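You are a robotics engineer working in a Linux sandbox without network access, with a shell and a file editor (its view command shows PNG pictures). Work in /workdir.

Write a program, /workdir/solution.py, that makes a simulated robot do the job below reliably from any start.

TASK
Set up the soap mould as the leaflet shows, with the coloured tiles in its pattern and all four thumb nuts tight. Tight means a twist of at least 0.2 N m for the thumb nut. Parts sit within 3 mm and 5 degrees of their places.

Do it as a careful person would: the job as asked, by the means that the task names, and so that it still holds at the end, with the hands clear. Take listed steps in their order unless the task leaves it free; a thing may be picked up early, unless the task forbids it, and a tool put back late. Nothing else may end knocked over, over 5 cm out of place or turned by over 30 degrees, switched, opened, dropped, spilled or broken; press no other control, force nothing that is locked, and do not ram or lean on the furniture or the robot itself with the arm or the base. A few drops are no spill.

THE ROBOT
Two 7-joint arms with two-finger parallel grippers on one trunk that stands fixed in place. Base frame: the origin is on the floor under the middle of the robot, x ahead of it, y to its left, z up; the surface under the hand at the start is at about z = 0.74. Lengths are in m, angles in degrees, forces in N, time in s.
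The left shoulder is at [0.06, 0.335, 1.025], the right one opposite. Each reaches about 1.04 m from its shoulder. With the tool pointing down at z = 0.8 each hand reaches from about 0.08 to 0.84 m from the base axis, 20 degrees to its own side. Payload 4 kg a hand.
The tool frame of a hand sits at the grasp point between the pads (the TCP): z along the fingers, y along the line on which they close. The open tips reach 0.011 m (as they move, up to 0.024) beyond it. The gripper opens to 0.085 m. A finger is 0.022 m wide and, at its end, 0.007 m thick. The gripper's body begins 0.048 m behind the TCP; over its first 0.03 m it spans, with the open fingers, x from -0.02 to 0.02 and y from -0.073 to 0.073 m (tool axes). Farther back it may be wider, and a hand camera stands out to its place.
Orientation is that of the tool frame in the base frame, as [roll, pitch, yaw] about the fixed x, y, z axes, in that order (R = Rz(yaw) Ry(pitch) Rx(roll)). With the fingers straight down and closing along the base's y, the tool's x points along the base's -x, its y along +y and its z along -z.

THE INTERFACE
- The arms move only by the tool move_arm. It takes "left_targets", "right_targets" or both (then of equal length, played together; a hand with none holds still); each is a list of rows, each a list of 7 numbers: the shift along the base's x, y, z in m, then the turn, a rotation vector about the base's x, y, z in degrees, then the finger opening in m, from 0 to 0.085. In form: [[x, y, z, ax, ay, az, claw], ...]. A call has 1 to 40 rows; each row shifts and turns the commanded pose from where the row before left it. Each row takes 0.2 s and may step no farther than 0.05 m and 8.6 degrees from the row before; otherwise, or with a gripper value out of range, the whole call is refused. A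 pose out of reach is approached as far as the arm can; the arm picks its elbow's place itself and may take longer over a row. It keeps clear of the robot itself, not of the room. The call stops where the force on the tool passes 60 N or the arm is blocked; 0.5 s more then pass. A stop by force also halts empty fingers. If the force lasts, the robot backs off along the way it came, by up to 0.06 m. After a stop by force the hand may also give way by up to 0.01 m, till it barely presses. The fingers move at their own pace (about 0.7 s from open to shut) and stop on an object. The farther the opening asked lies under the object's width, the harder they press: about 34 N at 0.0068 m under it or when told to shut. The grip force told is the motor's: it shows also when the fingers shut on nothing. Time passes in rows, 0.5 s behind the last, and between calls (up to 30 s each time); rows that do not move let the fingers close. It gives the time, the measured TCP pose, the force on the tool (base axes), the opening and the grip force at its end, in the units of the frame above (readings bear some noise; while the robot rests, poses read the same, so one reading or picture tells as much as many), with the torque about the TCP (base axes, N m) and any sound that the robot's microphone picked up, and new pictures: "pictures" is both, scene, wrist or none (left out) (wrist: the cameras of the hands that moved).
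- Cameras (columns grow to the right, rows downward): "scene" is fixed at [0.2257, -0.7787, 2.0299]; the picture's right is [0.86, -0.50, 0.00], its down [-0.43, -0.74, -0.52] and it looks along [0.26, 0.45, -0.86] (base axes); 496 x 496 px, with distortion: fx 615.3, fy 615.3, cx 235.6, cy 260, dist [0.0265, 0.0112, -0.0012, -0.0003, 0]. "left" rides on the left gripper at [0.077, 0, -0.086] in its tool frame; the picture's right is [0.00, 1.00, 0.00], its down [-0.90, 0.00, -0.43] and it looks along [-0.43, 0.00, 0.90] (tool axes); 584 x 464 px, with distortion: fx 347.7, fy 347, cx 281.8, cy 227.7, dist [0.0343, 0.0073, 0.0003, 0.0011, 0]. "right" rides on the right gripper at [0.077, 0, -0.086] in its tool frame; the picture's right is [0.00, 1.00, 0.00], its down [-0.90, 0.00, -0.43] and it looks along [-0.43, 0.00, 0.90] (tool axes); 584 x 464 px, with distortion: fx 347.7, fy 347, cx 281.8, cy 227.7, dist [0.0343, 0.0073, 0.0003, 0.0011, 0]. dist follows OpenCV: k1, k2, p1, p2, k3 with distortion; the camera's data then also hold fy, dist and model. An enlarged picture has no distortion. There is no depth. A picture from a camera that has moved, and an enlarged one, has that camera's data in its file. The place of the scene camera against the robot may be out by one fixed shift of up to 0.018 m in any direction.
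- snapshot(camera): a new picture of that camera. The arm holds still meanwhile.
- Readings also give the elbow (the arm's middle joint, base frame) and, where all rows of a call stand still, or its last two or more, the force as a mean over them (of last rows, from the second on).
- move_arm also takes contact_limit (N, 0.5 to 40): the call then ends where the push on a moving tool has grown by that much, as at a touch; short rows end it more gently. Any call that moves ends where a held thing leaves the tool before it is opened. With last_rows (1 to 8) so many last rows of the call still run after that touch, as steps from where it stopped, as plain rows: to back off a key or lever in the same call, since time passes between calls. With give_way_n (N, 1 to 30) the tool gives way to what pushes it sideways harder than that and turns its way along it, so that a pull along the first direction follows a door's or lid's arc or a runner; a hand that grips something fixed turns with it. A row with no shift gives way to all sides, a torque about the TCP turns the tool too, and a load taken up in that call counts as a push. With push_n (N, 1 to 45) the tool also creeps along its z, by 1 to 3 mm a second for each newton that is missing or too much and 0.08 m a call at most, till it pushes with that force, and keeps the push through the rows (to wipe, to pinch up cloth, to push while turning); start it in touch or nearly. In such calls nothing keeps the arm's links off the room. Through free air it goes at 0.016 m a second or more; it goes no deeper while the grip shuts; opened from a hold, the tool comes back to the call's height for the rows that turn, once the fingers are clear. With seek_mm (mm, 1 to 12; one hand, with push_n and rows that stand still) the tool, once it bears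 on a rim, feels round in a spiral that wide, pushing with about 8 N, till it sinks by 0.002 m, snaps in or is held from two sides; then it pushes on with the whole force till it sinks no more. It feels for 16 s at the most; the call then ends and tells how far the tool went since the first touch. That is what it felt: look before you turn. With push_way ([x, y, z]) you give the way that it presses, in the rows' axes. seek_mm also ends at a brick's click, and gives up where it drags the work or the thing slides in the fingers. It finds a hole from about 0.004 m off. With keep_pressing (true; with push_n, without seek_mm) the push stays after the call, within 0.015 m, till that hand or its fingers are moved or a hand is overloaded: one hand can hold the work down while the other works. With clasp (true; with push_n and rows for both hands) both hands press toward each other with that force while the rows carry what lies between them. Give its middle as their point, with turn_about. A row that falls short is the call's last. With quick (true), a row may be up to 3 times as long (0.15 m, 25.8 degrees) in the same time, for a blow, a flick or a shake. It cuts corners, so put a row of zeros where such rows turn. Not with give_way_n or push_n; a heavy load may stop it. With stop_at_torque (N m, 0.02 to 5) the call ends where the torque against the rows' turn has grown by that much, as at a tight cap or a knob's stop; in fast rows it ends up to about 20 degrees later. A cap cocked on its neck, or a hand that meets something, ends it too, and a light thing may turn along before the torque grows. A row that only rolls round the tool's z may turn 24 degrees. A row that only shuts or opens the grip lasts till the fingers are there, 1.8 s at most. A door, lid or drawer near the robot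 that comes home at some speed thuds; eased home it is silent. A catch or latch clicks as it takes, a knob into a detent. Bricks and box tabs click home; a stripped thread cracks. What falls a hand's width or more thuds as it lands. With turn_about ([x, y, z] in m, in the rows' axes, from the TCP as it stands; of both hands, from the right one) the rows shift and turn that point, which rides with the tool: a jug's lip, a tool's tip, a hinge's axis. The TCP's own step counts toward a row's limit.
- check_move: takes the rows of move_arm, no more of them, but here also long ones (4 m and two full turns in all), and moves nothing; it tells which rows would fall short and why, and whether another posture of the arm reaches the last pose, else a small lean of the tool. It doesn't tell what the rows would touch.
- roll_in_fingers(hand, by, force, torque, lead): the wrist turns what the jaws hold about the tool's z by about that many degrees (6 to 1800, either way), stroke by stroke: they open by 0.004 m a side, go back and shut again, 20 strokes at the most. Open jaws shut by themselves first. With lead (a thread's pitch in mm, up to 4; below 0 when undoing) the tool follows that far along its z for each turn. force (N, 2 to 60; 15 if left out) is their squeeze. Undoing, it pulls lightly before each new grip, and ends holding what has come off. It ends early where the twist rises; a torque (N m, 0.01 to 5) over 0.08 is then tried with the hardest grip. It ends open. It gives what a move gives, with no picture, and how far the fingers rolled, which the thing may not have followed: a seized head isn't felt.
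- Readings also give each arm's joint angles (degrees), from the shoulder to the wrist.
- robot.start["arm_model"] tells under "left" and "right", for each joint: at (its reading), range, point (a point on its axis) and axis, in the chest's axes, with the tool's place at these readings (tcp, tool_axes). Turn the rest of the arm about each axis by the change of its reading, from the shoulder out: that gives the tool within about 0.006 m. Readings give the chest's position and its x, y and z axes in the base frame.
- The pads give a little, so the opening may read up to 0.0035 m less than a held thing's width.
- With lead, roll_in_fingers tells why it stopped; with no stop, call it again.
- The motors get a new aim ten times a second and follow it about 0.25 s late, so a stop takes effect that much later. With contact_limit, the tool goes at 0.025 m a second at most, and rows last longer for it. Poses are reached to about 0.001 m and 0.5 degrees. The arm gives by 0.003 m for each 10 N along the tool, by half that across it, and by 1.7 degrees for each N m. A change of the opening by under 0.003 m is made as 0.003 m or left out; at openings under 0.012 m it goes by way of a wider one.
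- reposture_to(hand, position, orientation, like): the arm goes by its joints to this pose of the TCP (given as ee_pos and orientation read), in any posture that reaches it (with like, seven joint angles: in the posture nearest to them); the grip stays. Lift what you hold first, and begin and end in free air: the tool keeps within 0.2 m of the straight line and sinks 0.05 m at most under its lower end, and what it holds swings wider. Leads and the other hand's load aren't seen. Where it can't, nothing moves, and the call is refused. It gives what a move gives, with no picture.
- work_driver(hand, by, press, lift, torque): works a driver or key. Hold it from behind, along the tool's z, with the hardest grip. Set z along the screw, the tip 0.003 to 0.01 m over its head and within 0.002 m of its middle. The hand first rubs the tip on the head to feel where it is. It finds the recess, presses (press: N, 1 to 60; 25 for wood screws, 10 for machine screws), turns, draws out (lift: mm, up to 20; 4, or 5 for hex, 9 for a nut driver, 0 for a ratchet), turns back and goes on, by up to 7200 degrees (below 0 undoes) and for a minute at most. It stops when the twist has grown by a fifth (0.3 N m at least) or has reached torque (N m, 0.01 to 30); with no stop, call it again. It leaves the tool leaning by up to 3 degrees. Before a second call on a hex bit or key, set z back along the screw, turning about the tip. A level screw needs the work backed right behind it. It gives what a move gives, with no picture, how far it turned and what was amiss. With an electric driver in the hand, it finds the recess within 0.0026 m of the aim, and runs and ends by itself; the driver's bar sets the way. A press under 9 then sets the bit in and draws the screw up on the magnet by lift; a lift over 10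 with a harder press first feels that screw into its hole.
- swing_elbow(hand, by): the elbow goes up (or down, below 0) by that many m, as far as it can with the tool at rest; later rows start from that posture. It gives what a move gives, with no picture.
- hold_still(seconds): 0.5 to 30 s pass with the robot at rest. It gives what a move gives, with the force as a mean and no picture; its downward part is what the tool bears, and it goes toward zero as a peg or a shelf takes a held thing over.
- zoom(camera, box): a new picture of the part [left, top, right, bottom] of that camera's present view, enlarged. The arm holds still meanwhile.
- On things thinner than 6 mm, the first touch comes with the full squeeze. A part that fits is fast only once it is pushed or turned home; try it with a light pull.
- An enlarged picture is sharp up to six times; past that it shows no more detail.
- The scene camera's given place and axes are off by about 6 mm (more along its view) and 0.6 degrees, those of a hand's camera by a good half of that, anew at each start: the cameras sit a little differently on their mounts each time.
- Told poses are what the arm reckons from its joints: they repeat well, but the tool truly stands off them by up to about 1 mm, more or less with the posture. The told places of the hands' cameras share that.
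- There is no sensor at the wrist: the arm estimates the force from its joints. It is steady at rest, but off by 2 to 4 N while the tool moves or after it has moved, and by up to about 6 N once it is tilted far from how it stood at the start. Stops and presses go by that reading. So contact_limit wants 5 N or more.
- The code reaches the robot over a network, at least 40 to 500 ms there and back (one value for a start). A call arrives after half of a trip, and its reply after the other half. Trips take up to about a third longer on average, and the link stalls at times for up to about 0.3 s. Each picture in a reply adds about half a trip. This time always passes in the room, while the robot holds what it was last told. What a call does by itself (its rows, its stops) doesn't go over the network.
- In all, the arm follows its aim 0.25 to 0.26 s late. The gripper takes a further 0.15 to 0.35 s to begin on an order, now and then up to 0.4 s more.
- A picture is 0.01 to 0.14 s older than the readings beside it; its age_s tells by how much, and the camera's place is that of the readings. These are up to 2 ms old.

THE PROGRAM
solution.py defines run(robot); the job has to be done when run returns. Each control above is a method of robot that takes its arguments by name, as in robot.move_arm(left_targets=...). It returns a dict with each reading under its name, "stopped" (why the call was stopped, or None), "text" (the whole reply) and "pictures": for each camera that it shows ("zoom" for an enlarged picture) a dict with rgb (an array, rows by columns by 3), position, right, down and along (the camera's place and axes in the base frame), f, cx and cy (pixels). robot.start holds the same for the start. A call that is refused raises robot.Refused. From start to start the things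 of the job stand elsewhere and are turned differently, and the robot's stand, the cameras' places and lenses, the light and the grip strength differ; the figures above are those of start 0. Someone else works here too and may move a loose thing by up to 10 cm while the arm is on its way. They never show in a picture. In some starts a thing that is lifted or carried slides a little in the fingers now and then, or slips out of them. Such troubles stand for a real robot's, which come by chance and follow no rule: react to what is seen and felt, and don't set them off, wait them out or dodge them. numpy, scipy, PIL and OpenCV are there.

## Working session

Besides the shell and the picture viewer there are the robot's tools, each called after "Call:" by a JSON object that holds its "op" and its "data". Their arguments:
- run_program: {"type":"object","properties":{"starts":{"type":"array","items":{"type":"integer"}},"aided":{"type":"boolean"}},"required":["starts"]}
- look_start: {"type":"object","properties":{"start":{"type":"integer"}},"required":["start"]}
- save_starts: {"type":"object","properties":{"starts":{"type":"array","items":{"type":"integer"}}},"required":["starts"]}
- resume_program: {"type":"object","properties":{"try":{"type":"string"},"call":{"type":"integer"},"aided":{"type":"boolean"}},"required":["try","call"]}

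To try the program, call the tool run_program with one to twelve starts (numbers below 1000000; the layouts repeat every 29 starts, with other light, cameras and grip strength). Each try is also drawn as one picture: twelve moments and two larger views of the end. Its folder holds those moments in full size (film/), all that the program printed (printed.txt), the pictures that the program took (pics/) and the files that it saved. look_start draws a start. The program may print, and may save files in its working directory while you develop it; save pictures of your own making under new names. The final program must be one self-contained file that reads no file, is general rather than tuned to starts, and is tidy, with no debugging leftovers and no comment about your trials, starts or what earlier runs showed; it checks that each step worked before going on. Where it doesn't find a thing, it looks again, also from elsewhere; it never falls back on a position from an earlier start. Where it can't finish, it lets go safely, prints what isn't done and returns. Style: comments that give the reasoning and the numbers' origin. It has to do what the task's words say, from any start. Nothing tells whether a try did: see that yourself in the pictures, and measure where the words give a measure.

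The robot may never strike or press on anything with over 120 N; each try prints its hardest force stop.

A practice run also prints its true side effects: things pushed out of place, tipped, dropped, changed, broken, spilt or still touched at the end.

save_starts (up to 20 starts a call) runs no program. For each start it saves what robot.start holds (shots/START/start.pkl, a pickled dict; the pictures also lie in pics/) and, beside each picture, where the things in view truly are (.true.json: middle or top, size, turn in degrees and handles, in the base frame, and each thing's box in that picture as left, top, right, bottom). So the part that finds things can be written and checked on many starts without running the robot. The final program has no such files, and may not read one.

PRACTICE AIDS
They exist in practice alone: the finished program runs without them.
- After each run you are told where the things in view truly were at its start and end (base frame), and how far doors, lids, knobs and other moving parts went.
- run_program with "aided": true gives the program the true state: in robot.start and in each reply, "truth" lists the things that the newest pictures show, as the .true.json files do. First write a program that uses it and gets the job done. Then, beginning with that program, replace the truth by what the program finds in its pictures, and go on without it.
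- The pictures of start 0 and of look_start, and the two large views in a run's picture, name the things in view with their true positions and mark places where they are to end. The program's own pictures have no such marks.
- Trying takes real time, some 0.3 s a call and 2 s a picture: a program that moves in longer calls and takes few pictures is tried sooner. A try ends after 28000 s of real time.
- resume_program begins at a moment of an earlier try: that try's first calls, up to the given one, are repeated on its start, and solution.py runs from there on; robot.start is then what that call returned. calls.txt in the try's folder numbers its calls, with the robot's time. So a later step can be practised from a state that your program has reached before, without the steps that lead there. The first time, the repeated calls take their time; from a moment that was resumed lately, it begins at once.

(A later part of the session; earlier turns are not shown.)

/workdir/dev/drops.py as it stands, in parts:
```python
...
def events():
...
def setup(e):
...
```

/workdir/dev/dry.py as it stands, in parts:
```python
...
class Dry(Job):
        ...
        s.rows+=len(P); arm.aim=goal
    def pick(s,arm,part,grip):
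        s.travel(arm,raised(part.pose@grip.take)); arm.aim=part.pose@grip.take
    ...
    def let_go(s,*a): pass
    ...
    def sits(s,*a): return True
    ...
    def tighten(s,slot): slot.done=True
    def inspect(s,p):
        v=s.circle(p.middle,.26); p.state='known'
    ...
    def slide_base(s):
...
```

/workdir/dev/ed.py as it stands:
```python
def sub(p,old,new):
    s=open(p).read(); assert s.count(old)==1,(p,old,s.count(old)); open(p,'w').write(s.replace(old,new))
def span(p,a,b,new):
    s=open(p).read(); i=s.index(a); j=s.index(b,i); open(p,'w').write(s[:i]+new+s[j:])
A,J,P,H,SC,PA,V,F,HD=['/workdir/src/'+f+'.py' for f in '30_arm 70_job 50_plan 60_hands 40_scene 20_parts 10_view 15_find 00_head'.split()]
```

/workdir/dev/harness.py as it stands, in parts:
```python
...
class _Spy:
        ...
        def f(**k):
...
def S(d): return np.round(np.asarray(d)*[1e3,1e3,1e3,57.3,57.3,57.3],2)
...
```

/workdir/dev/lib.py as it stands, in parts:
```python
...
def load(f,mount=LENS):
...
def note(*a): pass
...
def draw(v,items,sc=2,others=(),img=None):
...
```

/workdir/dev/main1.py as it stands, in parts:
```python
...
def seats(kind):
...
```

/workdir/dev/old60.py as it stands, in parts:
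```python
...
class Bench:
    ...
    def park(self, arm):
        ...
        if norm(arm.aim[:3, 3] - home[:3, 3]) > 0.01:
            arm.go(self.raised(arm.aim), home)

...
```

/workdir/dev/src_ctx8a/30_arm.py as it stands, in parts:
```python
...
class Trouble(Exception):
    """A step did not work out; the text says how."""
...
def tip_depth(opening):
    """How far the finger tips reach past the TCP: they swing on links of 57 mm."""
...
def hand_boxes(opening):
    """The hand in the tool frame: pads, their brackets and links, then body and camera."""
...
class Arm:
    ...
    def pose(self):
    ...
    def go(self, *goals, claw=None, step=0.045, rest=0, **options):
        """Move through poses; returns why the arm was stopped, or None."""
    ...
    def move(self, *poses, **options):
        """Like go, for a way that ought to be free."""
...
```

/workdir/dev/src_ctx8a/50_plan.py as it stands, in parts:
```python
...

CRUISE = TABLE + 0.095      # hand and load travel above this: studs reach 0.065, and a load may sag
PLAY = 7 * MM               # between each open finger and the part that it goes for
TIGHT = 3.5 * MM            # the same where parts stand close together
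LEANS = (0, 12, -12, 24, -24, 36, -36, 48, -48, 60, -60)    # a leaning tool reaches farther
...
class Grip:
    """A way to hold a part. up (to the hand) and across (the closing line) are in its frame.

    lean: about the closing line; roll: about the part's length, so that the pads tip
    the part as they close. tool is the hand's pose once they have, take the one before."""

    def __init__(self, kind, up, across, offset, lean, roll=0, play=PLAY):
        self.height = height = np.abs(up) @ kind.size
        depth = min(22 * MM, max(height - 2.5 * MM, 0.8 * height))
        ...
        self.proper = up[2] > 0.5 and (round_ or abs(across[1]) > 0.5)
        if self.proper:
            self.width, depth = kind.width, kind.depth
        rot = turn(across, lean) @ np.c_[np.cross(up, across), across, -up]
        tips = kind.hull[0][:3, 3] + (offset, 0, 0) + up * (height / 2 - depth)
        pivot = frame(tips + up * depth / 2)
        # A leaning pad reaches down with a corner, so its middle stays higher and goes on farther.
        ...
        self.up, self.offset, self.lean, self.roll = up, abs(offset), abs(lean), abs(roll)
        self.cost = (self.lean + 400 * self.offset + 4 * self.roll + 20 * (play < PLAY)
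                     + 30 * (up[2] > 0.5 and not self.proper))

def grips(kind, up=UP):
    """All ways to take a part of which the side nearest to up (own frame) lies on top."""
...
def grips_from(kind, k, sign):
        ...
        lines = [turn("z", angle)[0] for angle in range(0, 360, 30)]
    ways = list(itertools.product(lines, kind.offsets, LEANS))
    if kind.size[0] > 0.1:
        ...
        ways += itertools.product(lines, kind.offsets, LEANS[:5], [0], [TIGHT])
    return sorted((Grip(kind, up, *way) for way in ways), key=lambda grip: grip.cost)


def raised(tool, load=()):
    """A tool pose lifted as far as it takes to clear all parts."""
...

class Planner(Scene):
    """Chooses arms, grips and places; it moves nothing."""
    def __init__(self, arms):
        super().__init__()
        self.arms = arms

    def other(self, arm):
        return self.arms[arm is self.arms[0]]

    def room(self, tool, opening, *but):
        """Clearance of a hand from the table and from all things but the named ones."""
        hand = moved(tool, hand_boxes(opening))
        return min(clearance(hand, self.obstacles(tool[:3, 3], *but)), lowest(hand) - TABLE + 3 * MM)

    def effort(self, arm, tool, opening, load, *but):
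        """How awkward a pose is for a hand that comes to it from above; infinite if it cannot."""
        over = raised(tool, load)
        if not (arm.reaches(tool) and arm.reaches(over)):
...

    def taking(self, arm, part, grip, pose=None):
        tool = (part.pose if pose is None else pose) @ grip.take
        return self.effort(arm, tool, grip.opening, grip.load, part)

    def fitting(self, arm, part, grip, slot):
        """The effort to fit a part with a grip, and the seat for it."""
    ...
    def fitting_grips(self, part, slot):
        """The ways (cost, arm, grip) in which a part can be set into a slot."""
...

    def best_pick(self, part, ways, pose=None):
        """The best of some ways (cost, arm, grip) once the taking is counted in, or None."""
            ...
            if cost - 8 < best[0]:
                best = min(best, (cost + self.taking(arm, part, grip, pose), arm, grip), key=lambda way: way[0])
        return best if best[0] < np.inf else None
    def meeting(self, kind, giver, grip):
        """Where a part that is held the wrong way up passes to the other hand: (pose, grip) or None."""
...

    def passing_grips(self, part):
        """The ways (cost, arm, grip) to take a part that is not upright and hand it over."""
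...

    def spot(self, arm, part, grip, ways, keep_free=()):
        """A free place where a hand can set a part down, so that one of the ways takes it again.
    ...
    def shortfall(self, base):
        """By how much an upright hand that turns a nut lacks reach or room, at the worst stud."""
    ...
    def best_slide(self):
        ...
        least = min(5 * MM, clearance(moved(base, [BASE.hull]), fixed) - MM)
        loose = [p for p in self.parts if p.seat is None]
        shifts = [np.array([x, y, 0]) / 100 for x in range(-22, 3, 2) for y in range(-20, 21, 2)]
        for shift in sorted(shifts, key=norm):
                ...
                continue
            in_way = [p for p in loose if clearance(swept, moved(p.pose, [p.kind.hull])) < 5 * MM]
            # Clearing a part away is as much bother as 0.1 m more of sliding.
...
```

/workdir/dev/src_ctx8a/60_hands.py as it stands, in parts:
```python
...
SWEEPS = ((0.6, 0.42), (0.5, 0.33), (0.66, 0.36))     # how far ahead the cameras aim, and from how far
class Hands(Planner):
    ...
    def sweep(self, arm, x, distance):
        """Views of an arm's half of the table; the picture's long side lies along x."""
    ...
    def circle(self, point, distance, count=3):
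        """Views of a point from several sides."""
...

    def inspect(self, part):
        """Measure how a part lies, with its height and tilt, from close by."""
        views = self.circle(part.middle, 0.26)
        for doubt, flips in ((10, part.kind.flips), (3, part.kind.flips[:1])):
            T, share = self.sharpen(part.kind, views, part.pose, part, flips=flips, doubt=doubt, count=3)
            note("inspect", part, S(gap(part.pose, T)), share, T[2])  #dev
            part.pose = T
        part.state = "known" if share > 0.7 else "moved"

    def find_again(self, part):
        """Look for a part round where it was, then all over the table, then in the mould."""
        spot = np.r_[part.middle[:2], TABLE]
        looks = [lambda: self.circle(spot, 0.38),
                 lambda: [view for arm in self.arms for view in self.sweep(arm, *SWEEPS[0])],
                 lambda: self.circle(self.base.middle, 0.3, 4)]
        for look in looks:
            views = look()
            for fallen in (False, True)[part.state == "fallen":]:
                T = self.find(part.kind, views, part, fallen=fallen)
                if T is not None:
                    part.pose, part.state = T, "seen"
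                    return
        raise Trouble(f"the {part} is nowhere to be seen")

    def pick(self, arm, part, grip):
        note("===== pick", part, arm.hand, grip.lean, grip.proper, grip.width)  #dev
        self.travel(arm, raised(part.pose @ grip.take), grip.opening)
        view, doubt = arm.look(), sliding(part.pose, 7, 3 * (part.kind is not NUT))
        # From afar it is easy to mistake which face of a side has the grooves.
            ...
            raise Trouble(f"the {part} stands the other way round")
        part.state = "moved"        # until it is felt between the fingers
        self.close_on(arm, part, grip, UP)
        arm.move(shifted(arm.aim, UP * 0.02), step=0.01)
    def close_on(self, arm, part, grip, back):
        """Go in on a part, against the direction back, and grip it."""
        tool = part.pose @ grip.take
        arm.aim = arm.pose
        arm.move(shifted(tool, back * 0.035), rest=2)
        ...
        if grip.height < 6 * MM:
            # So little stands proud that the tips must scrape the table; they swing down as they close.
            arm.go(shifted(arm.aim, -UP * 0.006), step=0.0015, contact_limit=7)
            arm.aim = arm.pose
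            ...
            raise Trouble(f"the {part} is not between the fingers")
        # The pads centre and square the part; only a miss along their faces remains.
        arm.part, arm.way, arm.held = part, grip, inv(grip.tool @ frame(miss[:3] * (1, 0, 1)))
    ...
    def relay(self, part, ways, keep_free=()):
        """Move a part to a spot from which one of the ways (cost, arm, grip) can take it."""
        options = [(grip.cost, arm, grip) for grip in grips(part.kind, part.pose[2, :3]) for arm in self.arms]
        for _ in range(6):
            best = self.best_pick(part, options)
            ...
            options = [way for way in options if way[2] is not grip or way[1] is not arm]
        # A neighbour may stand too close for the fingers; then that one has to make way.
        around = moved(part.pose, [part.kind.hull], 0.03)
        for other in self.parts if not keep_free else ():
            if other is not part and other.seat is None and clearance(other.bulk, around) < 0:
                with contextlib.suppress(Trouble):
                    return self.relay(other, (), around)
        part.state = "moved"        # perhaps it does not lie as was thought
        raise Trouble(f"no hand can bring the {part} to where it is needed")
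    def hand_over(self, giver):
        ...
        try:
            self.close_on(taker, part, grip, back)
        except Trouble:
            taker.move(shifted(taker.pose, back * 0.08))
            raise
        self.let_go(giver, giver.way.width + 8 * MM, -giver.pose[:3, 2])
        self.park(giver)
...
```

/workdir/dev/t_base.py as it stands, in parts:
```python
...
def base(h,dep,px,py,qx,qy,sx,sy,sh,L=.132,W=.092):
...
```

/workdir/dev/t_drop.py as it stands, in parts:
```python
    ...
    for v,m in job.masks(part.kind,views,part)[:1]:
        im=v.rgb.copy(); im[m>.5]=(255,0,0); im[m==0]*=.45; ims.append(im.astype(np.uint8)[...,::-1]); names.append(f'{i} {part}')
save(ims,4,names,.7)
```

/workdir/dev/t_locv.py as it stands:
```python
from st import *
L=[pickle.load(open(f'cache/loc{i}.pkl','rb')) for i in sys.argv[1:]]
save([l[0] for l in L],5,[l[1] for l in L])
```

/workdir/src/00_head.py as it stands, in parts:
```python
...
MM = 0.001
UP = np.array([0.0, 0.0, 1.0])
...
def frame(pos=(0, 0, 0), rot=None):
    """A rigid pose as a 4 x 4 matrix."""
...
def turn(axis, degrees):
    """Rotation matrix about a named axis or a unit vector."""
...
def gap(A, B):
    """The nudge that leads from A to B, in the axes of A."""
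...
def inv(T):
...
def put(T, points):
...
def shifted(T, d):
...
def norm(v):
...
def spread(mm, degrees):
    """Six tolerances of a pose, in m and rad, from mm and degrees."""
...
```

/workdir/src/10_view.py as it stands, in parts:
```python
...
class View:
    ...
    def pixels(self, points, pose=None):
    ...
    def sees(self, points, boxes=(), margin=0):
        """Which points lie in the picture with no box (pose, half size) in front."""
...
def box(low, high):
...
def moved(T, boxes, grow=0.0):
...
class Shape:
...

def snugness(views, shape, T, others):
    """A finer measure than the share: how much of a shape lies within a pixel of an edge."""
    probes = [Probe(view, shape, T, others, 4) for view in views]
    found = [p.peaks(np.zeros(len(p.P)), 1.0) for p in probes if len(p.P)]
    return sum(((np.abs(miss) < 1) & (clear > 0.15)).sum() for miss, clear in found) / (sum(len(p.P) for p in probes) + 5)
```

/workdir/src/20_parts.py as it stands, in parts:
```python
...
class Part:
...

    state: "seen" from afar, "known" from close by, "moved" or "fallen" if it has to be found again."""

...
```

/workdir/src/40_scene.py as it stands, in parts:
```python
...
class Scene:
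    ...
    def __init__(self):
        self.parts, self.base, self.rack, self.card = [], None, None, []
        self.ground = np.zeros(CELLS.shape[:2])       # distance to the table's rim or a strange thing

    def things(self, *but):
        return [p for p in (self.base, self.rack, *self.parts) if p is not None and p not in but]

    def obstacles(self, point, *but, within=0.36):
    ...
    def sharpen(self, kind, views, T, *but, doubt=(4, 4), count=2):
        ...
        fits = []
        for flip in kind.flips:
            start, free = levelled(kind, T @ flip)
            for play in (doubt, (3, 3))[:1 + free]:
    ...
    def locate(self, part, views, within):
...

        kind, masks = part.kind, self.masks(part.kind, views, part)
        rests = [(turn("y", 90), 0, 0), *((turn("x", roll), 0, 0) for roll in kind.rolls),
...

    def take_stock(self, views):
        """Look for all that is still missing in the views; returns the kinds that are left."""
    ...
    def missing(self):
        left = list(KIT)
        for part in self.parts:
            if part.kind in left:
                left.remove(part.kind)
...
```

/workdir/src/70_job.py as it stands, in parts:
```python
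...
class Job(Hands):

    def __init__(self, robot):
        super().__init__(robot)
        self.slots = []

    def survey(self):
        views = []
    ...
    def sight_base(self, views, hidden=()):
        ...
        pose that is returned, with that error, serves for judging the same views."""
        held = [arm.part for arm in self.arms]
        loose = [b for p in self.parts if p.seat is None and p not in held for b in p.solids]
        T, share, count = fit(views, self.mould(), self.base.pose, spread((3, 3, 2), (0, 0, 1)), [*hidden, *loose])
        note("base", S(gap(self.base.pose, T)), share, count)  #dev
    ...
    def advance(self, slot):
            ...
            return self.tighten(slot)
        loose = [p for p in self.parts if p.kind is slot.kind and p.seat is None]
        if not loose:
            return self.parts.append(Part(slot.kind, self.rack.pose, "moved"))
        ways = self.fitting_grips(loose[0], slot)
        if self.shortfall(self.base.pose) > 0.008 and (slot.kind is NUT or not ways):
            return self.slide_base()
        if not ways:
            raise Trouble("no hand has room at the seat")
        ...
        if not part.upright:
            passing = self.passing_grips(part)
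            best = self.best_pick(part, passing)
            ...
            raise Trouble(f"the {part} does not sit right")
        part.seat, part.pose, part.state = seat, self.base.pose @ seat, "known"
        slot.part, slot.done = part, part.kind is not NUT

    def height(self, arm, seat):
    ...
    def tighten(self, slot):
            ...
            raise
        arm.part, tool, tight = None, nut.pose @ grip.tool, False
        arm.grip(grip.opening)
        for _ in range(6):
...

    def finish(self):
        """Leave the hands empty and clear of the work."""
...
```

```bash
cd /workdir/dev; cat > e3.py <<'E'
from ed import *
import re
# ---- parts
sub(PA,'''    state: "seen" from afar, "known" from close by, "moved" or "fallen" if it has to be found again."""''',
'''    state: "seen" from afar, "known" from close by, "held", or "moved" or "fallen" if it has
    to be found again."""''')
# ---- scene
sub(SC,'''        self.parts, self.base, self.rack, self.card = [], None, None, []
''','''        self.parts, self.slots, self.base, self.rack, self.card = [], [], None, None, []
''')
sub(SC,'''        return [p for p in (self.base, self.rack, *self.parts) if p is not None and p not in but]
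''','''        """All that lies in a known place."""
        parts = [p for p in self.parts if p.state in ("seen", "known")]
        return [p for p in (self.base, self.rack, *parts) if p is not None and p not in but]

    def loose(self, *but):
        return [p for p in self.things(self.base, self.rack, *but) if p.seat is None]

    def vacant(self, kind):
        return [slot for slot in self.slots if slot.kind is kind and slot.part is None]
''')
sub(SC,'''        for flip in kind.flips:
            start, free''','''        # No board comes to stand on its head.
        for flip in [kind.flips[0], *(flip for flip in kind.flips[1:] if (T @ flip)[2, 2] > -0.8)]:
            start, free''')
span(SC,'        kind, masks = part.kind, self.masks(part.kind, views, part)','    def take_stock','''        def rated(T):
            T, share = self.sharpen(kind, views, T, part, doubt=(6, 10), count=4)
            total, most = kind.outline.match(masks, T[None, :3, :3], T[None, :3, 3], 2 * MM)
            match = total[0] / (most[0] + 6) + share + snugness(views, kind.shape, T, self.screens(part))
            sunk = max(self.crowding(kind, T, part), TABLE - put(T, kind.shape.points)[:, 2].min())
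            # A fit that is free to tilt always matches a little better than a level one.
            return match - 0.1 * levelled(kind, T)[1] - np.clip(sunk / MM / 10 - 0.2, 0, 0.4), T

        kind, masks = part.kind, self.masks(part.kind, views, part)
        # It rests on the table, or tilted on something that is as high as the studs at most.
        rests = [(turn("y", 90), 0, 0), *((turn("x", roll), 0, 0) for roll in kind.rolls),
                 *((turn("x", roll), STUD_TOP * MM, 45) for roll in kind.rolls if roll % 90 == 0)]
        found = [f for rest, lift, tilt in rests for f in sorted(
            propose(masks, kind.outline, rest, allowed, lift, tilt), key=lambda f: -f[1])[:2]]
        least = max([0.35, *(good - 0.25 for _, good in found)])
        starts = [part.pose, *(T for T, good in found if good > least)]
        starts += [T for slot in self.vacant(kind) if allowed((T := self.base.pose @ slot.seats[0])[None, :3, 3])[0]]
        score, T = max(map(rated, starts), key=lambda f: f[0])
        note("  located", kind.name, score, T[:3, 3], T[2, :3], len(starts))  #dev
        self.score = score  #dev
        if kind is NUT and abs(T[2, 2]) < 0.95:
            T = T @ kind.spun("z", np.degrees(np.arctan2(-T[2, 0], T[2, 1])))      # its x axis lies level
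        # Each of the three measures gives 0.7 to 1 for the part itself.
        return T if score > 1.85 else None

    def review(self, views):
        """Check what some views show of the things that a falling part may have pushed."""
        for part in (self.base, self.rack, *self.loose()):
            shape = self.mould() if part is self.base else part.kind.shape
            others = self.screens(part, *(p for p in self.parts if part is self.base and p.seat is not None))
            seen = [v for v in views if v.sees(part.middle[None], margin=20)[0]]
            T, share, count = fit(seen, shape, part.pose, sliding(part.pose, 2, 1), others, wide=False)
            if count < 40 or share > 0.8:
                continue
            for play in ((20, 8), (4, 2)):
                T, better, _ = fit(seen, shape, T, sliding(T, *play), others)
            note("review", part, share, better, S(gap(part.pose, T)))  #dev
            if better > max(0.75, share + 0.1):
                self.set_base(T) if part is self.base else setattr(part, "pose", T)
            elif share < 0.6 and part in self.parts:
                part.state = "moved"

''')
E
python e3.py
cat > t_loc.py <<'E'
from drops import *
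import time
E=events(); log=[]
lib.note=lambda *a: log.append(a)
for i in map(int,sys.argv[1:]):
    job,part,views=setup(E[i]); t=time.time(); log.clear()
    job.review(views)
    rv=[f'{a[1]} {a[2]:.2f}>{a[3]:.2f} {np.abs(a[4][:3]).max():.0f}mm {np.abs(a[4][3:]).max():.0f}d' for a in log if a[0]=='review']
    lost=[str(p) for p in job.parts if p.state=='moved']
    T=job.locate(part,views,.4); sc=job.score
    if T is None: print(i,part,'NOT FOUND',sc); continue
    old=pickle.load(open(f'cache/loc{i}.pkl','rb'))[2]; d=norm(put(old,part.kind.hull[0][:3,3])-put(T,part.kind.hull[0][:3,3]))
    part.pose,part.state=T,'known'; m=part.middle
    ghost=Part(part.kind,frame(E[i]['at']),'fallen'); job.parts.append(ghost); job.locate(ghost,views,.4); job.parts.remove(ghost)
    print(i,part,f'{time.time()-t:.0f}s {sc:.2f} ghost {job.score:.2f} d{d*1e3:.0f}',T[2,:3].round(2),rv or '',lost or '')
    v=min(views,key=lambda v:norm(v.pixels(m)-v.c)); u=v.pixels(m)*2
    im=draw(v,[(part.kind.shape,T)],2,job.screens(part)); w=int(max(120,part.kind.size[0]*2400))
    im=cv2.resize(cv2.getRectSubPix(im,(w,w),tuple(map(float,np.clip(u,0,v.size*2-1)))),(280,280),interpolation=cv2.INTER_AREA)
    pickle.dump((im,f'{i} {part}',T),open(f'cache/loc{i}.pkl','wb')); pickle.dump([(p.pose,p.state) for p in (job.base,job.rack,*job.parts)],open(f'cache/after{i}.pkl','wb'))
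E
export OMP_NUM_THREADS=1 OPENBLAS_NUM_THREADS=1; python t_loc.py $(seq 0 17) > v/l1.txt 2>&1 & python t_loc.py $(seq 18 34) > v/l2.txt 2>&1; wait; cat v/l1.txt v/l2.txt
```

```text
0 yellow tile 4s 2.63 ghost 1.12 d0 [0. 0. 1.]  
1 end board 4s 2.57 ghost 1.13 d0 [0. 0. 1.]  
2 grooved side 9s 2.53 ghost 1.82 d0 [0.   0.97 0.25]  
3 grooved side 8s 2.65 ghost 1.57 d0 [-0.  1. -0.]  
4 thumb nut 2s 2.76 ghost 1.38 d1 [0. 0. 1.]  
5 grooved side 12s 1.91 ghost 1.52 d1 [ 0.   -0.99  0.17] ['base 0.71>0.70 1mm 0d'] 
6 pink tile 3s 2.55 ghost 1.31 d0 [-0.18  0.28  0.94]  
7 grooved side 9s 2.18 ghost 1.64 d0 [ 0.05 -0.98 -0.19] ['rack 0.60>0.92 3mm 1d', 'short divider 0.71>0.92 16mm 1d', 'short divider 0.79>0.90 12mm 1d', 'short divider 0.73>0.82 14mm 1d'] 
8 yellow tile 4s 2.68 ghost 1.22 d0 [0. 0. 1.]  
9 end board 4s 2.54 ghost 1.65 d0 [0.27 0.96 0.04]  
10 end board 3s 2.67 ghost 2.01 d0 [-0.  1. -0.] ['end board 0.55>0.62 6mm 5d'] ['end board']
11 end board 4s 2.83 ghost 1.62 d0 [0. 1. 0.]  
12 short divider 4s 2.48 ghost 2.20 d0 [-0. -0.  1.]  
13 short divider 5s 2.45 ghost 1.95 d0 [-0. -0.  1.]  
14 end board 3s 2.51 ghost 1.84 d0 [ 0.01 -0.    1.  ] ['end board 0.78>0.75 8mm 1d'] 
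15 green tile 3s 2.68 ghost 1.02 d0 [-0.  0.  1.] ['grooved side 0.73>0.95 4mm 0d', 'blue tile 0.65>0.97 3mm 0d'] 
16 short divider 3s 2.37 ghost 1.70 d0 [-0.  0.  1.]  
17 thumb nut 3s 2.71 ghost 1.47 d0 [0.   0.62 0.78]  
18 short divider 6s 2.63 ghost 2.12 d1 [0.01 0.01 1.  ]  
19 blue tile 2s 2.55 ghost 0.55 d0 [0. 0. 1.]  
20 grooved side 10s 2.76 ghost 1.07 d0 [ 0. -1. -0.] ['grooved side 0.65>0.92 3mm 2d'] 
21 short divider 9s 2.63 ghost 2.17 d0 [-0.19  0.98 -0.09] ['base 0.77>0.77 1mm 0d'] 
22 short divider 6s 2.33 ghost 1.98 d0 [-0.19  0.98 -0.09] ['short divider 0.79>0.90 4mm 0d'] 
23 grooved side 8s 2.63 ghost 1.44 d0 [ 0.08 -0.08  0.99]  
24 end board 5s 2.65 ghost 1.42 d0 [0.27 0.87 0.42]  
25 short divider 5s 2.75 ghost 1.71 d0 [-0. -1.  0.]  
26 blue tile 2s 2.36 ghost 0.28 d0 [0. 0. 1.] ['end board 0.79>1.00 7mm 0d'] 
27 end board 3s 2.83 ghost 1.29 d0 [-1.  0. -0.]  
28 end board 4s 2.49 ghost 1.45 d0 [-0.01  1.   -0.03] ['short divider 0.67>0.77 2mm 1d', 'short divider 0.65>0.64 1mm 0d'] 
29 short divider 5s 2.47 ghost 2.24 d0 [-0.    0.01  1.  ]  
30 thumb nut 3s 2.68 ghost 1.37 d1 [0. 0. 1.]  
31 end board 4s 2.56 ghost 1.31 d0 [ 0.  1. -0.]  
32 short divider 5s 2.63 ghost 1.82 d2 [ 0.   -1.    0.01]  
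33 short divider 6s 2.38 ghost 2.20 d0 [0.   0.05 1.  ]  
34 end board 4s 2.19 ghost 1.73 d14 [ 0.   -0.09  1.  ]  
```

```bash
cd /workdir/dev; cat > t_gh.py <<'E'
from drops import *
E=events(); log=[]
lib.note=lambda *a: log.append(a)
def comp(job,part,views,T):
    kind=part.kind; masks=job.masks(kind,views,part)
    total,most=kind.outline.match(masks,T[None,:3,:3],T[None,:3,3],2*MM)
    full=kind.outline.match([(v,np.ones_like(m)) for v,m in masks],T[None,:3,:3],T[None,:3,3],2*MM)[1]
    _,s,c=fit(views,kind.shape,T,spread(.1,.1),job.screens(part),wide=False); c0=fit(views,kind.shape,T,spread(.1,.1),(),wide=False)[2]
    near=min((norm(p.middle-put(T,kind.hull[0][:3,3])),str(p)) for p in job.things(part))
    return f't{total[0]:.0f}/{most[0]:.0f}/{full[0]:.0f} s{s:.2f} c{c}/{c0} n{snugness(views,kind.shape,T,job.screens(part)):.2f} cr{job.crowding(kind,T,part)*1e3:.0f} up{T[2,:3].round(1)} z{T[2,3]:.3f} {near[1]} {near[0]*1e3:.0f}'
for i in map(int,sys.argv[1:]):
    job,part,views=setup(E[i])
    for p,(T,s) in zip((job.base,job.rack,*job.parts),pickle.load(open(f'cache/after{i}.pkl','rb'))): p.pose,p.state=T,s
    print(i,'true',comp(job,part,views,part.pose))
    ghost=Part(part.kind,frame(E[i]['at']),'fallen'); job.parts.append(ghost); T=job.locate(ghost,views,.4)
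    if T is not None: print('   ghost',round(job.score,2),comp(job,ghost,views,T))
E
export OMP_NUM_THREADS=1 OPENBLAS_NUM_THREADS=1; python t_gh.py 10 12 13 18 21 > v/l1.txt 2>&1 & python t_gh.py 22 29 33 34 32 > v/l2.txt 2>&1; wait; cat v/l1.txt v/l2.txt
```

```text
10 true t59/63/72 s0.98 c418/418 n0.83 cr-47 up[-0.  1. -0.] z0.745 short divider 144
   ghost 2.01 t6/9/48 s0.98 c47/47 n0.65 cr-33 up[-1.  0.  0.] z0.804 short divider 84
12 true t53/67/72 s0.98 c442/465 n0.78 cr-28 up[-0. -0.  1.] z0.748 rack 34
   ghost 2.2 t8/8/72 s0.97 c115/487 n0.78 cr3 up[0. 0. 1.] z0.740 short divider 8
13 true t51/66/72 s0.95 c442/465 n0.79 cr-29 up[-0. -0.  1.] z0.748 short divider 41
   ghost 1.95 t7/7/72 s0.97 c417/486 n0.80 cr5 up[-0.  -0.1  1. ] z0.750 short divider 2
18 true t34/34/72 s0.98 c325/465 n0.90 cr0 up[0. 0. 1.] z0.754 green tile 40
   ghost 2.12 t21/21/72 s0.97 c176/449 n0.85 cr16 up[-0.   0.7 -0.7] z0.784 grooved side 40
21 true t54/54/72 s0.99 c467/467 n0.84 cr-1 up[-0.2  1.  -0.1] z0.790 green tile 35
   ghost 2.17 t9/10/72 s1.00 c146/464 n0.81 cr4 up[-0. -1.  0.] z0.742 end board 47
22 true t17/17/54 s0.92 c195/195 n0.79 cr-2 up[-0.2  1.  -0.1] z0.791 green tile 35
   ghost 1.98 t10/12/69 s0.91 c217/478 n0.69 cr4 up[ 0. -1.  0.] z0.742 end board 48
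29 true t34/35/72 s0.90 c442/442 n0.83 cr-0 up[-0.  0.  1.] z0.795 pink tile 60
   ghost 2.24 t9/10/56 s0.98 c91/308 n0.79 cr3 up[0. 0. 1.] z0.740 long divider 29
33 true t23/26/72 s0.98 c330/464 n0.77 cr1 up[0. 0. 1.] z0.754 base 27
   ghost 2.2 t12/12/72 s0.94 c156/482 n0.81 cr4 up[ 0. -1.  0.] z0.742 end board 49
34 true t21/42/68 s1.00 c287/380 n0.96 cr3 up[ 0.  -0.1  1. ] z0.755 yellow tile 43
32 true t38/38/72 s0.99 c333/479 n0.88 cr0 up[ 0. -1.  0.] z0.763 rack 28
```

```bash
cd /workdir/dev; cat > e4.py <<'E'
from ed import *
s=open(V).read(); i=s.index('def snugness'); open(V,'w').write(s[:i]+'''def snugness(views, shape, T, others):
    """A finer measure than the share: how much of a shape lies within a pixel of an edge.

    A pose that others hide by more than a third earns less, for it would explain little."""
    probes = [Probe(view, shape, T, others, 4) for view in views]
    found = [p.peaks(np.zeros(len(p.P)), 1.0) for p in probes if len(p.P)]
    count = max(sum(len(p.P) for p in probes), sum(len(shape.shown(view, T)[0]) for view in views) / 1.5, 80)
    return sum(((np.abs(miss) < 1) & (clear > 0.15)).sum() for miss, clear in found) / count
''')
sub(SC,'total[0] / (most[0] + 6) + share','total[0] / max(most[0] + 6, 28) + share')
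sub(SC,'''        score, T = max(map(rated, starts), key=lambda f: f[0])
''','''        fits = sorted(map(rated, starts), key=lambda f: -f[0])
        score, T = max([fits[0], *(rated(T) for _, T in fits[:2])], key=lambda f: f[0])
''')
sub(SC,'score > 1.85','score > 1.9')
E
python e4.py; export OMP_NUM_THREADS=1 OPENBLAS_NUM_THREADS=1; python t_loc.py $(seq 0 17) > v/l1.txt 2>&1 & python t_loc.py $(seq 18 34) > v/l2.txt 2>&1; wait; cat v/l1.txt v/l2.txt | awk '{printf "%s | ", substr($0,1,index($0,"[")-1)}'
```

```text
0 yellow tile 4s 2.65 ghost 1.13 d0  | 1 end board 4s 2.58 ghost 1.11 d0  | 2 grooved side 10s 2.53 ghost 1.76 d0  | 3 grooved side 9s 2.65 ghost 1.61 d0  | 4 thumb nut 3s 2.80 ghost 1.02 d0  | 5 grooved side 15s 2.47 ghost 1.23 d1  | 6 pink tile 3s 2.56 ghost 1.37 d0  | 7 grooved side 10s 2.19 ghost 1.01 d0  | 8 yellow tile 4s 2.69 ghost 1.23 d0  | 9 end board 5s 2.55 ghost 1.36 d0  | 10 end board 4s 2.68 ghost 2.32 d0  | 11 end board 4s 2.84 ghost 1.22 d0  | 12 short divider 5s 2.49 ghost 1.50 d0  | 13 short divider 5s 2.46 ghost 1.68 d0  | 14 end board 4s 2.53 ghost 1.60 d0  | 15 green tile 3s 2.69 ghost 1.03 d0  | 16 short divider 4s 2.38 ghost 1.72 d0  | 17 thumb nut 3s 2.73 ghost 1.36 d0  | 18 short divider 7s 2.65 ghost 1.74 d0  | 19 blue tile 3s 2.55 ghost 0.54 d0  | 20 grooved side 11s 2.77 ghost 1.07 d0  | 21 short divider 10s 2.64 ghost 1.75 d0  | 22 short divider 7s 2.20 ghost 1.59 d0  | 23 grooved side 10s 2.64 ghost 1.18 d0  | 24 end board 5s 2.66 ghost 1.24 d0  | 25 short divider 5s 2.76 ghost 1.52 d0  | 26 blue tile 3s 2.37 ghost 0.29 d0  | 27 end board 4s 2.84 ghost 1.29 d0  | 28 end board 4s 2.59 ghost 1.16 d0  | 29 short divider 5s 2.47 ghost 1.55 d0  | 30 thumb nut 3s 2.71 ghost 1.04 d0  | 31 end board 5s 2.58 ghost 1.32 d0  | 32 short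 divider 5s 2.65 ghost 1.62 d0  | 33 short divider 7s 2.40 ghost 1.59 d0  | 34 end board 5s 2.20 ghost 1.54 d0  | 
```

```bash
cd /workdir/dev; cat > e5.py <<'E'
from ed import *
import re
# ---------------- plan
sub(P,'CRUISE = TABLE + 0.095      # hand and load travel above this: studs reach 0.065, and a load may sag',
      'HEADROOM = 0.03             # of hand and load over the highest thing on the table: a load may sag')
sub(P,'''    the part as they close. tool is the hand's pose once they have, take the one before."""

    def __init__(self, kind, up, across, offset, lean, roll=0, play=PLAY):''','''    the part as they close. tool is the hand's pose once they have, take the one before.
    shallow: with the very tips, which is good for clearing a part away only."""

    def __init__(self, kind, up, across, offset, lean, roll=0, play=PLAY, shallow=False):''')
sub(P,'''        if self.proper:
            self.width, depth = kind.width, kind.depth
''','''        if self.proper:
            self.width, depth = kind.width, kind.depth
        if shallow:
            self.proper, depth = False, min(8 * MM, depth / 2)
''')
sub(P,'''20 * (play < PLAY)
''','''20 * (play < PLAY) + 30 * shallow
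''')
span(P,'    ways = list(itertools.product(lines, kind.offsets, LEANS))','    return sorted((Grip(','''    offsets = [0] if k == 0 else [*kind.offsets]
    ways = list(itertools.product(lines, offsets, LEANS))
    if kind.size[0] > 0.1 and k:
        if k == 2:
            ways += itertools.product(lines, offsets, (0, 24, -24), (15, -15, 30, -30))
        # A board that stands or lies close along something else may still be free toward an end.
        outer = np.linspace(0.046, kind.size[0] / 2 - 0.012, 1 + int(kind.size[0] / 0.1))
        ways += itertools.product(lines, [*outer, *-outer], LEANS)
        offsets += [*outer, *-outer]
    ways += itertools.product(lines, offsets, LEANS[:5], [0], [TIGHT], (False, True))
''')
span(P,'def raised(','class Planner','')
sub(P,'''        self.arms = arms

''','''        self.arms = arms
        self.misses = []        # tool poses at which a grip came to nothing

    @property
    def cruise(self):
        tops = [p.middle[2] + np.abs(p.pose[2, :3]) @ p.kind.hull[1] for p in self.loose()]
        return max([TABLE + STUD_TOP * MM, *tops]) + HEADROOM

    def raised(self, tool, load=()):
        """A tool pose lifted as far as it takes to clear all parts."""
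        return shifted(tool, UP * max(0.0, self.cruise - lowest(moved(tool, [*hand_boxes(0.03), *load]))))

''')
sub(P,'''    def taking(self, arm, part, grip, pose=None):
        tool = (part.pose if pose is None else pose) @ grip.take
        return self.effort(arm, tool, grip.opening, grip.load, part)
''','''    def taking(self, arm, part, grip, pose=None, *but):
        """The effort to take a part; a grip that has failed at this very place comes last."""
        tool = (part.pose if pose is None else pose) @ grip.take
        failed = sum(norm((T - tool)[:3, 3]) < 0.01 and (np.abs(T[:3, :3].T @ tool[:3, :3]).diagonal() > 0.985).all()
                     for T in self.misses)
        return self.effort(arm, tool, grip.opening, grip.load, part, *but) + 60 * failed
''')
sub(P,'def best_pick(self, part, ways, pose=None):','def best_pick(self, part, ways, pose=None, *but):')
sub(P,'self.taking(arm, part, grip, pose), arm, grip)','self.taking(arm, part, grip, pose, *but), arm, grip)')
span(P,'    def passing_grips(','    def spot(','''    def passing_grips(self, part, slot):
        """The ways (cost, arm, grip) to take a part that is not upright and hand it over.

        It is best if the other hand can fit it straight away."""
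        ways = []
        for grip, arm in itertools.product(grips(part.kind, part.pose[2, :3]), self.arms):
            if grip.lean <= 24 and not grip.roll and (meeting := self.meeting(part.kind, arm, grip)):
                fits = self.fitting(self.other(arm), part, meeting[1], slot)[0] < np.inf
                ways.append((grip.cost + 40 * (not fits), arm, grip))
        return sorted(ways, key=lambda way: way[0])

''')
sub(P,"        loose = [p for p in self.parts if p.seat is None]\n        shifts","        shifts")
sub(P,"in_way = [p for p in loose if","in_way = [p for p in self.loose() if")
for f in (P,H,J):
    s=open(f).read(); s=re.sub(r'(?<![\w.])(?<!def )raised\(', 'self.raised(', s).replace('CRUISE','self.cruise'); open(f,'w').write(s)
# ---------------- hands
span(H,'    def inspect(','    def pick(','''    def inspect(self, part):
        """Measure how a part lies from close by; returns the views."""
        views = self.circle(part.middle, 0.26)
        T = self.locate(part, views, 0.03 + part.kind.size[0] / 2)
        note("inspect", part, T is None or S(gap(part.pose, T)))  #dev
        part.pose, part.state = (part.pose, "moved") if T is None else (T, "known")
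        return views

    def find_again(self, part):
        """Look for a part round where it was, all over the table and in the mould; returns close views of it."""
        spot = np.r_[part.middle[:2], TABLE]
        looks = [lambda: self.circle(spot, 0.38),
                 lambda: [view for arm in self.arms for view in self.sweep(arm, *SWEEPS[0])],
                 lambda: self.circle(self.base.middle, 0.3, 4),
                 lambda: [view for arm in self.arms for view in self.sweep(arm, *SWEEPS[1])]]
        for look in looks:
            views = look()
            if part.state == "fallen":
                self.review(views)
            if (T := self.locate(part, views, np.inf)) is not None:
                part.pose, part.state = T, "seen"
                views = self.inspect(part)
                if part.state == "known":
                    return views
        self.parts.remove(part)
        raise Trouble(f"the {part} is nowhere to be seen")

''')
sub(H,'''        part.state = "moved"        # until it is felt between the fingers
''','')
span(H,'        tool = part.pose @ grip.take\n        arm.aim = arm.pose','        # The pads centre and square','''        def give_up(why):
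            arm.aim = arm.pose
            arm.grip(grip.opening)
            arm.move(shifted(arm.aim, back * 0.06))
            self.misses.append(tool)
            part.state = part.state if part.state == "held" else "moved"
            raise Trouble(f"the {part} could not be gripped: {why}")

        tool = part.pose @ grip.take
        arm.aim = arm.pose
        arm.move(shifted(tool, back * 0.035), rest=2)
        arm.go(shifted(tool, arm.aim[:3, 3] - arm.pose[:3, 3]), contact_limit=10)
        if norm(arm.pose[:3, 3] - tool[:3, 3]) > 5 * MM:
            give_up("the fingers met something")
        if grip.height < 6 * MM and part.state != "held":
            # So little stands proud that the tips must scrape what it lies on; they swing down as they close.
            # Beside a part that rests on others, they must not get deep enough to catch those.
            arm.go(shifted(arm.aim, -UP * (0.002 if levelled(part.kind, part.pose)[1] else 0.006)), step=0.0015, contact_limit=7)
            arm.aim = arm.pose
            arm.move(shifted(arm.aim, UP * (tip_depth(grip.width) - tip_depth(grip.opening))), rest=1)
        arm.grip(0.0)
        miss = gap(tool, arm.pose)
        note("grip", arm.opening, S(miss))  #dev
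        if abs(arm.opening - grip.width) > 2 * MM:
            give_up("it is not between the fingers")
        part.state = "held"
''')
sub(H,' and part.state != "held":\n            # So little',':\n            # So little')
span(H,'        try:\n            self.close_on(taker','        self.let_go(giver','        self.close_on(taker, part, grip, back)\n')
span(H,'        # A neighbour may stand too close','        part.state = "moved"        # perhaps','''        # A neighbour may stand too close for the fingers; then that one has to make way.
        around = moved(part.pose, [part.kind.hull], 0.03)
        neighbours = [p for p in self.loose(part) if not keep_free and clearance(p.bulk, around) < 0]
        for other in sorted(neighbours, key=lambda p: (self.best_pick(part, options, None, p) or (np.inf,))[0]):
            if self.best_pick(other, self.any_grips(other)):
                return self.relay(other, (), around)
''')
sub(H,'        options = [(grip.cost, arm, grip) for grip in grips(part.kind, part.pose[2, :3]) for arm in self.arms]\n','        options = self.any_grips(part)\n')
sub(P,'    def best_pick(','''    def any_grips(self, part):
        """The ways (cost, arm, grip) to take a part just for moving it."""
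        return [(grip.cost, arm, grip) for grip in grips(part.kind, part.pose[2, :3]) for arm in self.arms]

    def best_pick(''')
# ---------------- job
span(J,'    def __init__(self, robot):\n        super().__init__(robot)\n        self.slots','    def survey','')
sub(J,'''        held = [arm.part for arm in self.arms]
        loose = [b for p in self.parts if p.seat is None and p not in held for b in p.solids]
''','''        loose = [b for p in self.loose() for b in p.solids]
''')
span(J,'        loose = [p for p in self.parts if p.kind is slot.kind','        ways = self.fitting_grips(loose[0]','''        # What has fallen on the base has to go first.
        deck = moved(self.base.pose, [box((-128, -88, 0), (128, 88, 200))])
        on_base = [p for p in self.loose() if clearance(p.solids, deck) < 0]
        loose = [p for p in on_base or self.loose() if p.kind is slot.kind]
        if on_base and not loose:
            return self.relay(on_base[0], ())
        if not loose:
            return self.parts.append(Part(slot.kind, self.rack.pose, "moved"))
        loose.sort(key=lambda p: norm(p.middle - self.base.middle))
''')
sub(J,'self.passing_grips(part)','self.passing_grips(part, slot)')
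sub(J,'''        if self.shortfall(self.base.pose) > 0.008 and (slot.kind is NUT or not ways):
            return self.slide_base()
        if not ways:''','''        if on_base and not ways:
            return self.relay(loose[0], ())
        if self.shortfall(self.base.pose) > 0.008 and (slot.kind is NUT or not ways):
            return self.slide_base()
        if not ways:''')
sub(J,'''        part.seat, part.pose, part.state = seat, self.base.pose @ seat, "known"
        slot.part, slot.done = part, part.kind is not NUT
''','''        self.count_in(slot, part, seat)

    def count_in(self, slot, part, seat):
        part.seat, part.pose, part.state = seat, self.base.pose @ seat, "known"
        slot.part, slot.done = part, part.kind is not NUT
''')
sub(J,'''        arm.part, tool, tight = None, nut.pose @ grip.tool, False
''','''        arm.part, nut.state = None, "known"
        tool, tight = nut.pose @ grip.tool, False
''')
span(J,'        for part in self.parts:\n            if part.state in ("moved", "fallen")','    def finish','''        while lost := [p for p in self.parts if p.state in ("moved", "fallen")]:
            self.check_seats(lost[0], self.find_again(lost[0]))

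    def check_seats(self, part, views):
        """Count a part as fitted if it has dropped right into a place for it."""
        for slot in self.vacant(part.kind):
            seat = min(slot.seats, key=lambda seat: norm(gap(self.base.pose @ seat, part.pose)[3:]))
            off = inv(self.base.pose @ seat) @ part.pose
            # A nut that stands less than 8 mm over its seat is on the thread.
            if off[2, 2] > 0.97 and norm(off[:2, 3]) < 0.02 and (
                    norm(off[:2, 3]) < 4 * MM and off[2, 3] < 8 * MM if part.kind is NUT else self.sits(views, part, seat)):
                return self.count_in(slot, part, seat)

    def fill(self, slot):
        troubles = 0
        for _ in range(30):
            try:
                self.recover()
                if slot.done:
                    return
                self.advance(slot)
            except Trouble as trouble:
                print(f"{slot}: {trouble}")
                note("TROUBLE", trouble)  #dev
                troubles += 1
            if troubles > 9:
                break
        raise Trouble(f"the {slot} could not be fitted")

''')
E
python e5.py; grep -n "raised\|cruise" ../src/* | cut -c1-150 | head -50; cat dry.py
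```

```text
../src/50_plan.py:79:    def cruise(self):
../src/50_plan.py:83:    def raised(self, tool, load=()):
../src/50_plan.py:85:        return shifted(tool, UP * max(0.0, self.cruise - lowest(moved(tool, [*hand_boxes(0.03), *load]))))
../src/50_plan.py:97:        over = self.raised(tool, load)
../src/50_plan.py:244:        poses = [self.raised(arm.facing(point, leaning(twist, outward * lean), distance, -5))
../src/60_hands.py:17:        start, end = self.raised(arm.aim, arm.load), self.raised(goal, arm.load)
../src/60_hands.py:23:            dip = max(0.0, self.cruise - 0.012 - lowest(arm.swept([start, *inner, end])))
../src/60_hands.py:39:        if claw is not None and self.raised(arm.aim)[2, 3] > arm.aim[2, 3] + 0.01:
../src/60_hands.py:40:            arm.move(self.raised(arm.aim))       # the fingers must not spread among the parts
../src/60_hands.py:95:        self.travel(arm, self.raised(part.pose @ grip.take), grip.opening)
../src/60_hands.py:148:        arm.move(self.raised(shifted(arm.aim, back * 0.06)), rest=1)
../src/60_hands.py:154:        self.travel(arm, self.raised(tool, arm.load))
../src/70_job.py:117:                self.travel(arm, self.raised(self.base.pose @ hold), STUD + 2 * PLAY, alone=not hands)
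../src/70_job.py:139:                arm.move(self.raised(shifted(arm.pose, UP * 0.06)))
../src/70_job.py:209:        self.travel(arm, self.raised(self.base.pose @ seat @ inv(arm.held), arm.load))
../src/70_job.py:326:        self.travel(arm, self.raised(self.base.pose @ nut.seat @ grip.tool), grip.opening)
../src/70_job.py:347:        arm.move(self.raised(shifted(arm.aim, UP * 0.06)), rest=1)
import lib
from ov import *
import time
class Rb:
    start=pickle.load(open('/workdir/shots/0/start.pkl','rb'))
def fake_pose(a): return a.aim
class Dry(Job):
    def travel(s,arm,goal,claw=None,alone=True):
        if alone and not np.allclose(s.other(arm).aim,s.other(arm).home): s.travel(s.other(arm),s.other(arm).home,alone=False)
        r=s.route(arm,goal); P=arm.path(r); bad=sum(not arm.reaches(T,.3) for T in P); hard=sum(not arm.reaches(T,0) for T in P)
        c=clearance(arm.swept(r),s.card)
        if bad or c<.006: s.log.append(f'<{bad}/{hard}/{len(P)},{c*1e3:.0f}>')
        s.rows+=len(P); arm.aim=goal
    def pick(s,arm,part,grip):
        s.travel(arm,raised(part.pose@grip.take)); arm.aim=part.pose@grip.take
        s.log.append(f'{part.kind.name[:2]}{arm.hand[0].upper()}{grip.lean or ""}{"t"*bool(grip.opening-grip.width<.01)}{"o"*bool(grip.offset>.03)}{"" if grip.proper else "*"}{"r"*bool(grip.roll)}'); arm.part,arm.way,arm.held=part,grip,inv(grip.tool)
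    def set_down(s,arm,pose):
        s.log[-1]+=f'>({pose[0,3]:.2f},{pose[1,3]:.2f})'; s.travel(arm,raised(pose@inv(arm.held),arm.load)); arm.part.pose=pose; arm.part.state='known'; arm.part=None
    def hand_over(s,giver):
        t=s.other(giver); pose,grip=s.meeting(giver.part.kind,giver,giver.way); s.log[-1]+='~'
        s.travel(giver,pose@inv(giver.held)); s.travel(t,pose@grip.tool,alone=False)
        t.part,t.way,t.held=giver.part,grip,inv(grip.tool); giver.part=None; return t
    def insert(s,arm,seat,w=0): s.travel(arm,raised(s.base.pose@seat@inv(arm.held),arm.load)); arm.part=None
    set_on_stud=insert
    def let_go(s,*a): pass
    def confirm(s,*a): return True
    def sits(s,*a): return True
    def look_from(s,arm,T): s.travel(arm,T); return arm.look()
    def tighten(s,slot): slot.done=True
    def inspect(s,p):
        v=s.circle(p.middle,.26); p.state='known'
        if len(v)<3: s.log.append('NOVIEW')
    def find_again(s,p): raise Trouble('missing')
    def slide_base(s):
        pull=s.best_slide()
        if pull is None: raise Trouble('noslide')
        shift,tools,swept,in_way=pull
        if in_way: return s.relay(in_way[0],(),swept)
        s.log.append(f'SLIDE{shift[0]*100:.0f},{shift[1]*100:.0f}'); s.set_base(shifted(s.base.pose,shift))
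class V: pass
def _look(a): v=V(); v.eye=(a.aim@LENS)[:3,3]; return v
Arm.look=_look
Arm.wound_now=property(lambda a:a.wound(a.aim))
def make(n):
    j=Dry(Rb); sc=scene(n); j.__dict__.update(sc.__dict__); j.log=[]; j.rows=0
    for a in j.arms: a.aim=a.home
    j.slots=slots([dict(y='yellow',b='blue',g='green',p='pink')[c] for c in 'ybgppgby']); return j
def play(j):
    for slot in j.slots:
        try:
            for _ in range(8):
                j.advance(slot)
                if slot.done: break
            else: j.log.append('LOOP')
        except Trouble as t: j.log.append(f'!!{t}')
if __name__=='__main__':
    for n in map(int,sys.argv[1:]):
        j=make(n); t=time.time(); play(j); print(n,f'{time.time()-t:.0f}s',j.rows,*j.log,flush=True)
```

```bash
cd /workdir/dev; python - <<'E'
from ed import *
import re
sub(SC,'''        kind, masks = part.kind, self.masks(part.kind, views, part)
''','''        if not views:
            return None
        kind, masks = part.kind, self.masks(part.kind, views, part)
''')
s=open('dry.py').read(); s=re.sub(r'(?<![\w.])raised\(','s.raised(',s).replace("arm.part,arm.way,arm.held=part,grip,inv(grip.tool)\n","arm.part,arm.way,arm.held=part,grip,inv(grip.tool); part.state='held'\n",1).replace('''{"r"*bool(grip.roll)}''','''{"r"*bool(grip.roll)}{"s"*bool(grip.cost-grip.lean-400*grip.offset-4*grip.roll>49.9 and (grip.up[2]<.5 or grip.cost-grip.lean-400*grip.offset>79))}''')
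open('dry.py','w').write(s)
E
cat > dry2.py <<'E'
from dry import *
import drops
E=drops.events()
for i in map(int,sys.argv[1:]):
    job,part,views=drops.setup(E[i])
    for p,(T,s) in zip((job.base,job.rack,*job.parts),pickle.load(open(f'cache/after{i}.pkl','rb'))): p.pose,p.state=T,'known'
    job.__class__=Dry; job.log=[]; job.rows=0; job.misses=[]
    for a in job.arms: a.aim=a.home; a.part=None
    t=time.time(); slot=[s for s in job.slots if not s.done][0]
    try:
        for sl in [s for s in job.slots if not s.done and s.kind is slot.kind]:
            for _ in range(8):
                job.advance(sl)
                if sl.done: break
            else: job.log.append('LOOP')
    except Trouble as e: job.log.append(f'!!{e}')
    print(i,part,part.pose[2,:3].round(1),f'{time.time()-t:.0f}s',*job.log,flush=True)
E
export OMP_NUM_THREADS=1 OPENBLAS_NUM_THREADS=1; python dry2.py $(seq 0 17) > v/l1.txt 2>&1 & python dry2.py $(seq 18 34) > v/l2.txt 2>&1; wait; cat v/l1.txt v/l2.txt
```

```text
Traceback (most recent call last):
  File "/workdir/dev/dry2.py", line 13, in <module>
    job.advance(sl)
    ~~~~~~~~~~~^^^^
  File "/workdir/src/70_job.py", line 181, in advance
    slot.tries += 1
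    ^^^^^^^^^^
AttributeError: 'Slot' object has no attribute 'tries'
18 short divider [0. 0. 1.] 1s shR shL24 shL12
19 blue tile [0. 0. 1.] 0s blR
20 grooved side [0. 0. 1.] 6s grLo>(0.56,-0.16) grR grR12*~
21 short divider [0. 0. 1.] 4s shL*~ shL shL
22 short divider [0. 0. 1.] 4s shL*~ shL shL
23 grooved side [0. 0. 1.] 0s grL
24 end board [0. 0. 1.] 3s enL*~
25 short divider [0. 0. 1.] 3s shL*~
26 blue tile [0. 0. 1.] 0s blR
27 end board [0. 0. 1.] 1s enL*~
28 end board [0. 0. 1.] 3s enL*~
29 short divider [0. 0. 1.] 1s shL shL
30 thumb nut [0. 0. 1.] 1s thR thL thR thL
31 end board [0. 0. 1.] 3s enL12 enLo*~
32 short divider [0. 0. 1.] 4s shL shLo>(0.46,0.14) shL shR24o*~
33 short divider [0. 0. 1.] 3s shR12 shR12o*~
34 end board [0. 0. 1.] 0s enL
```

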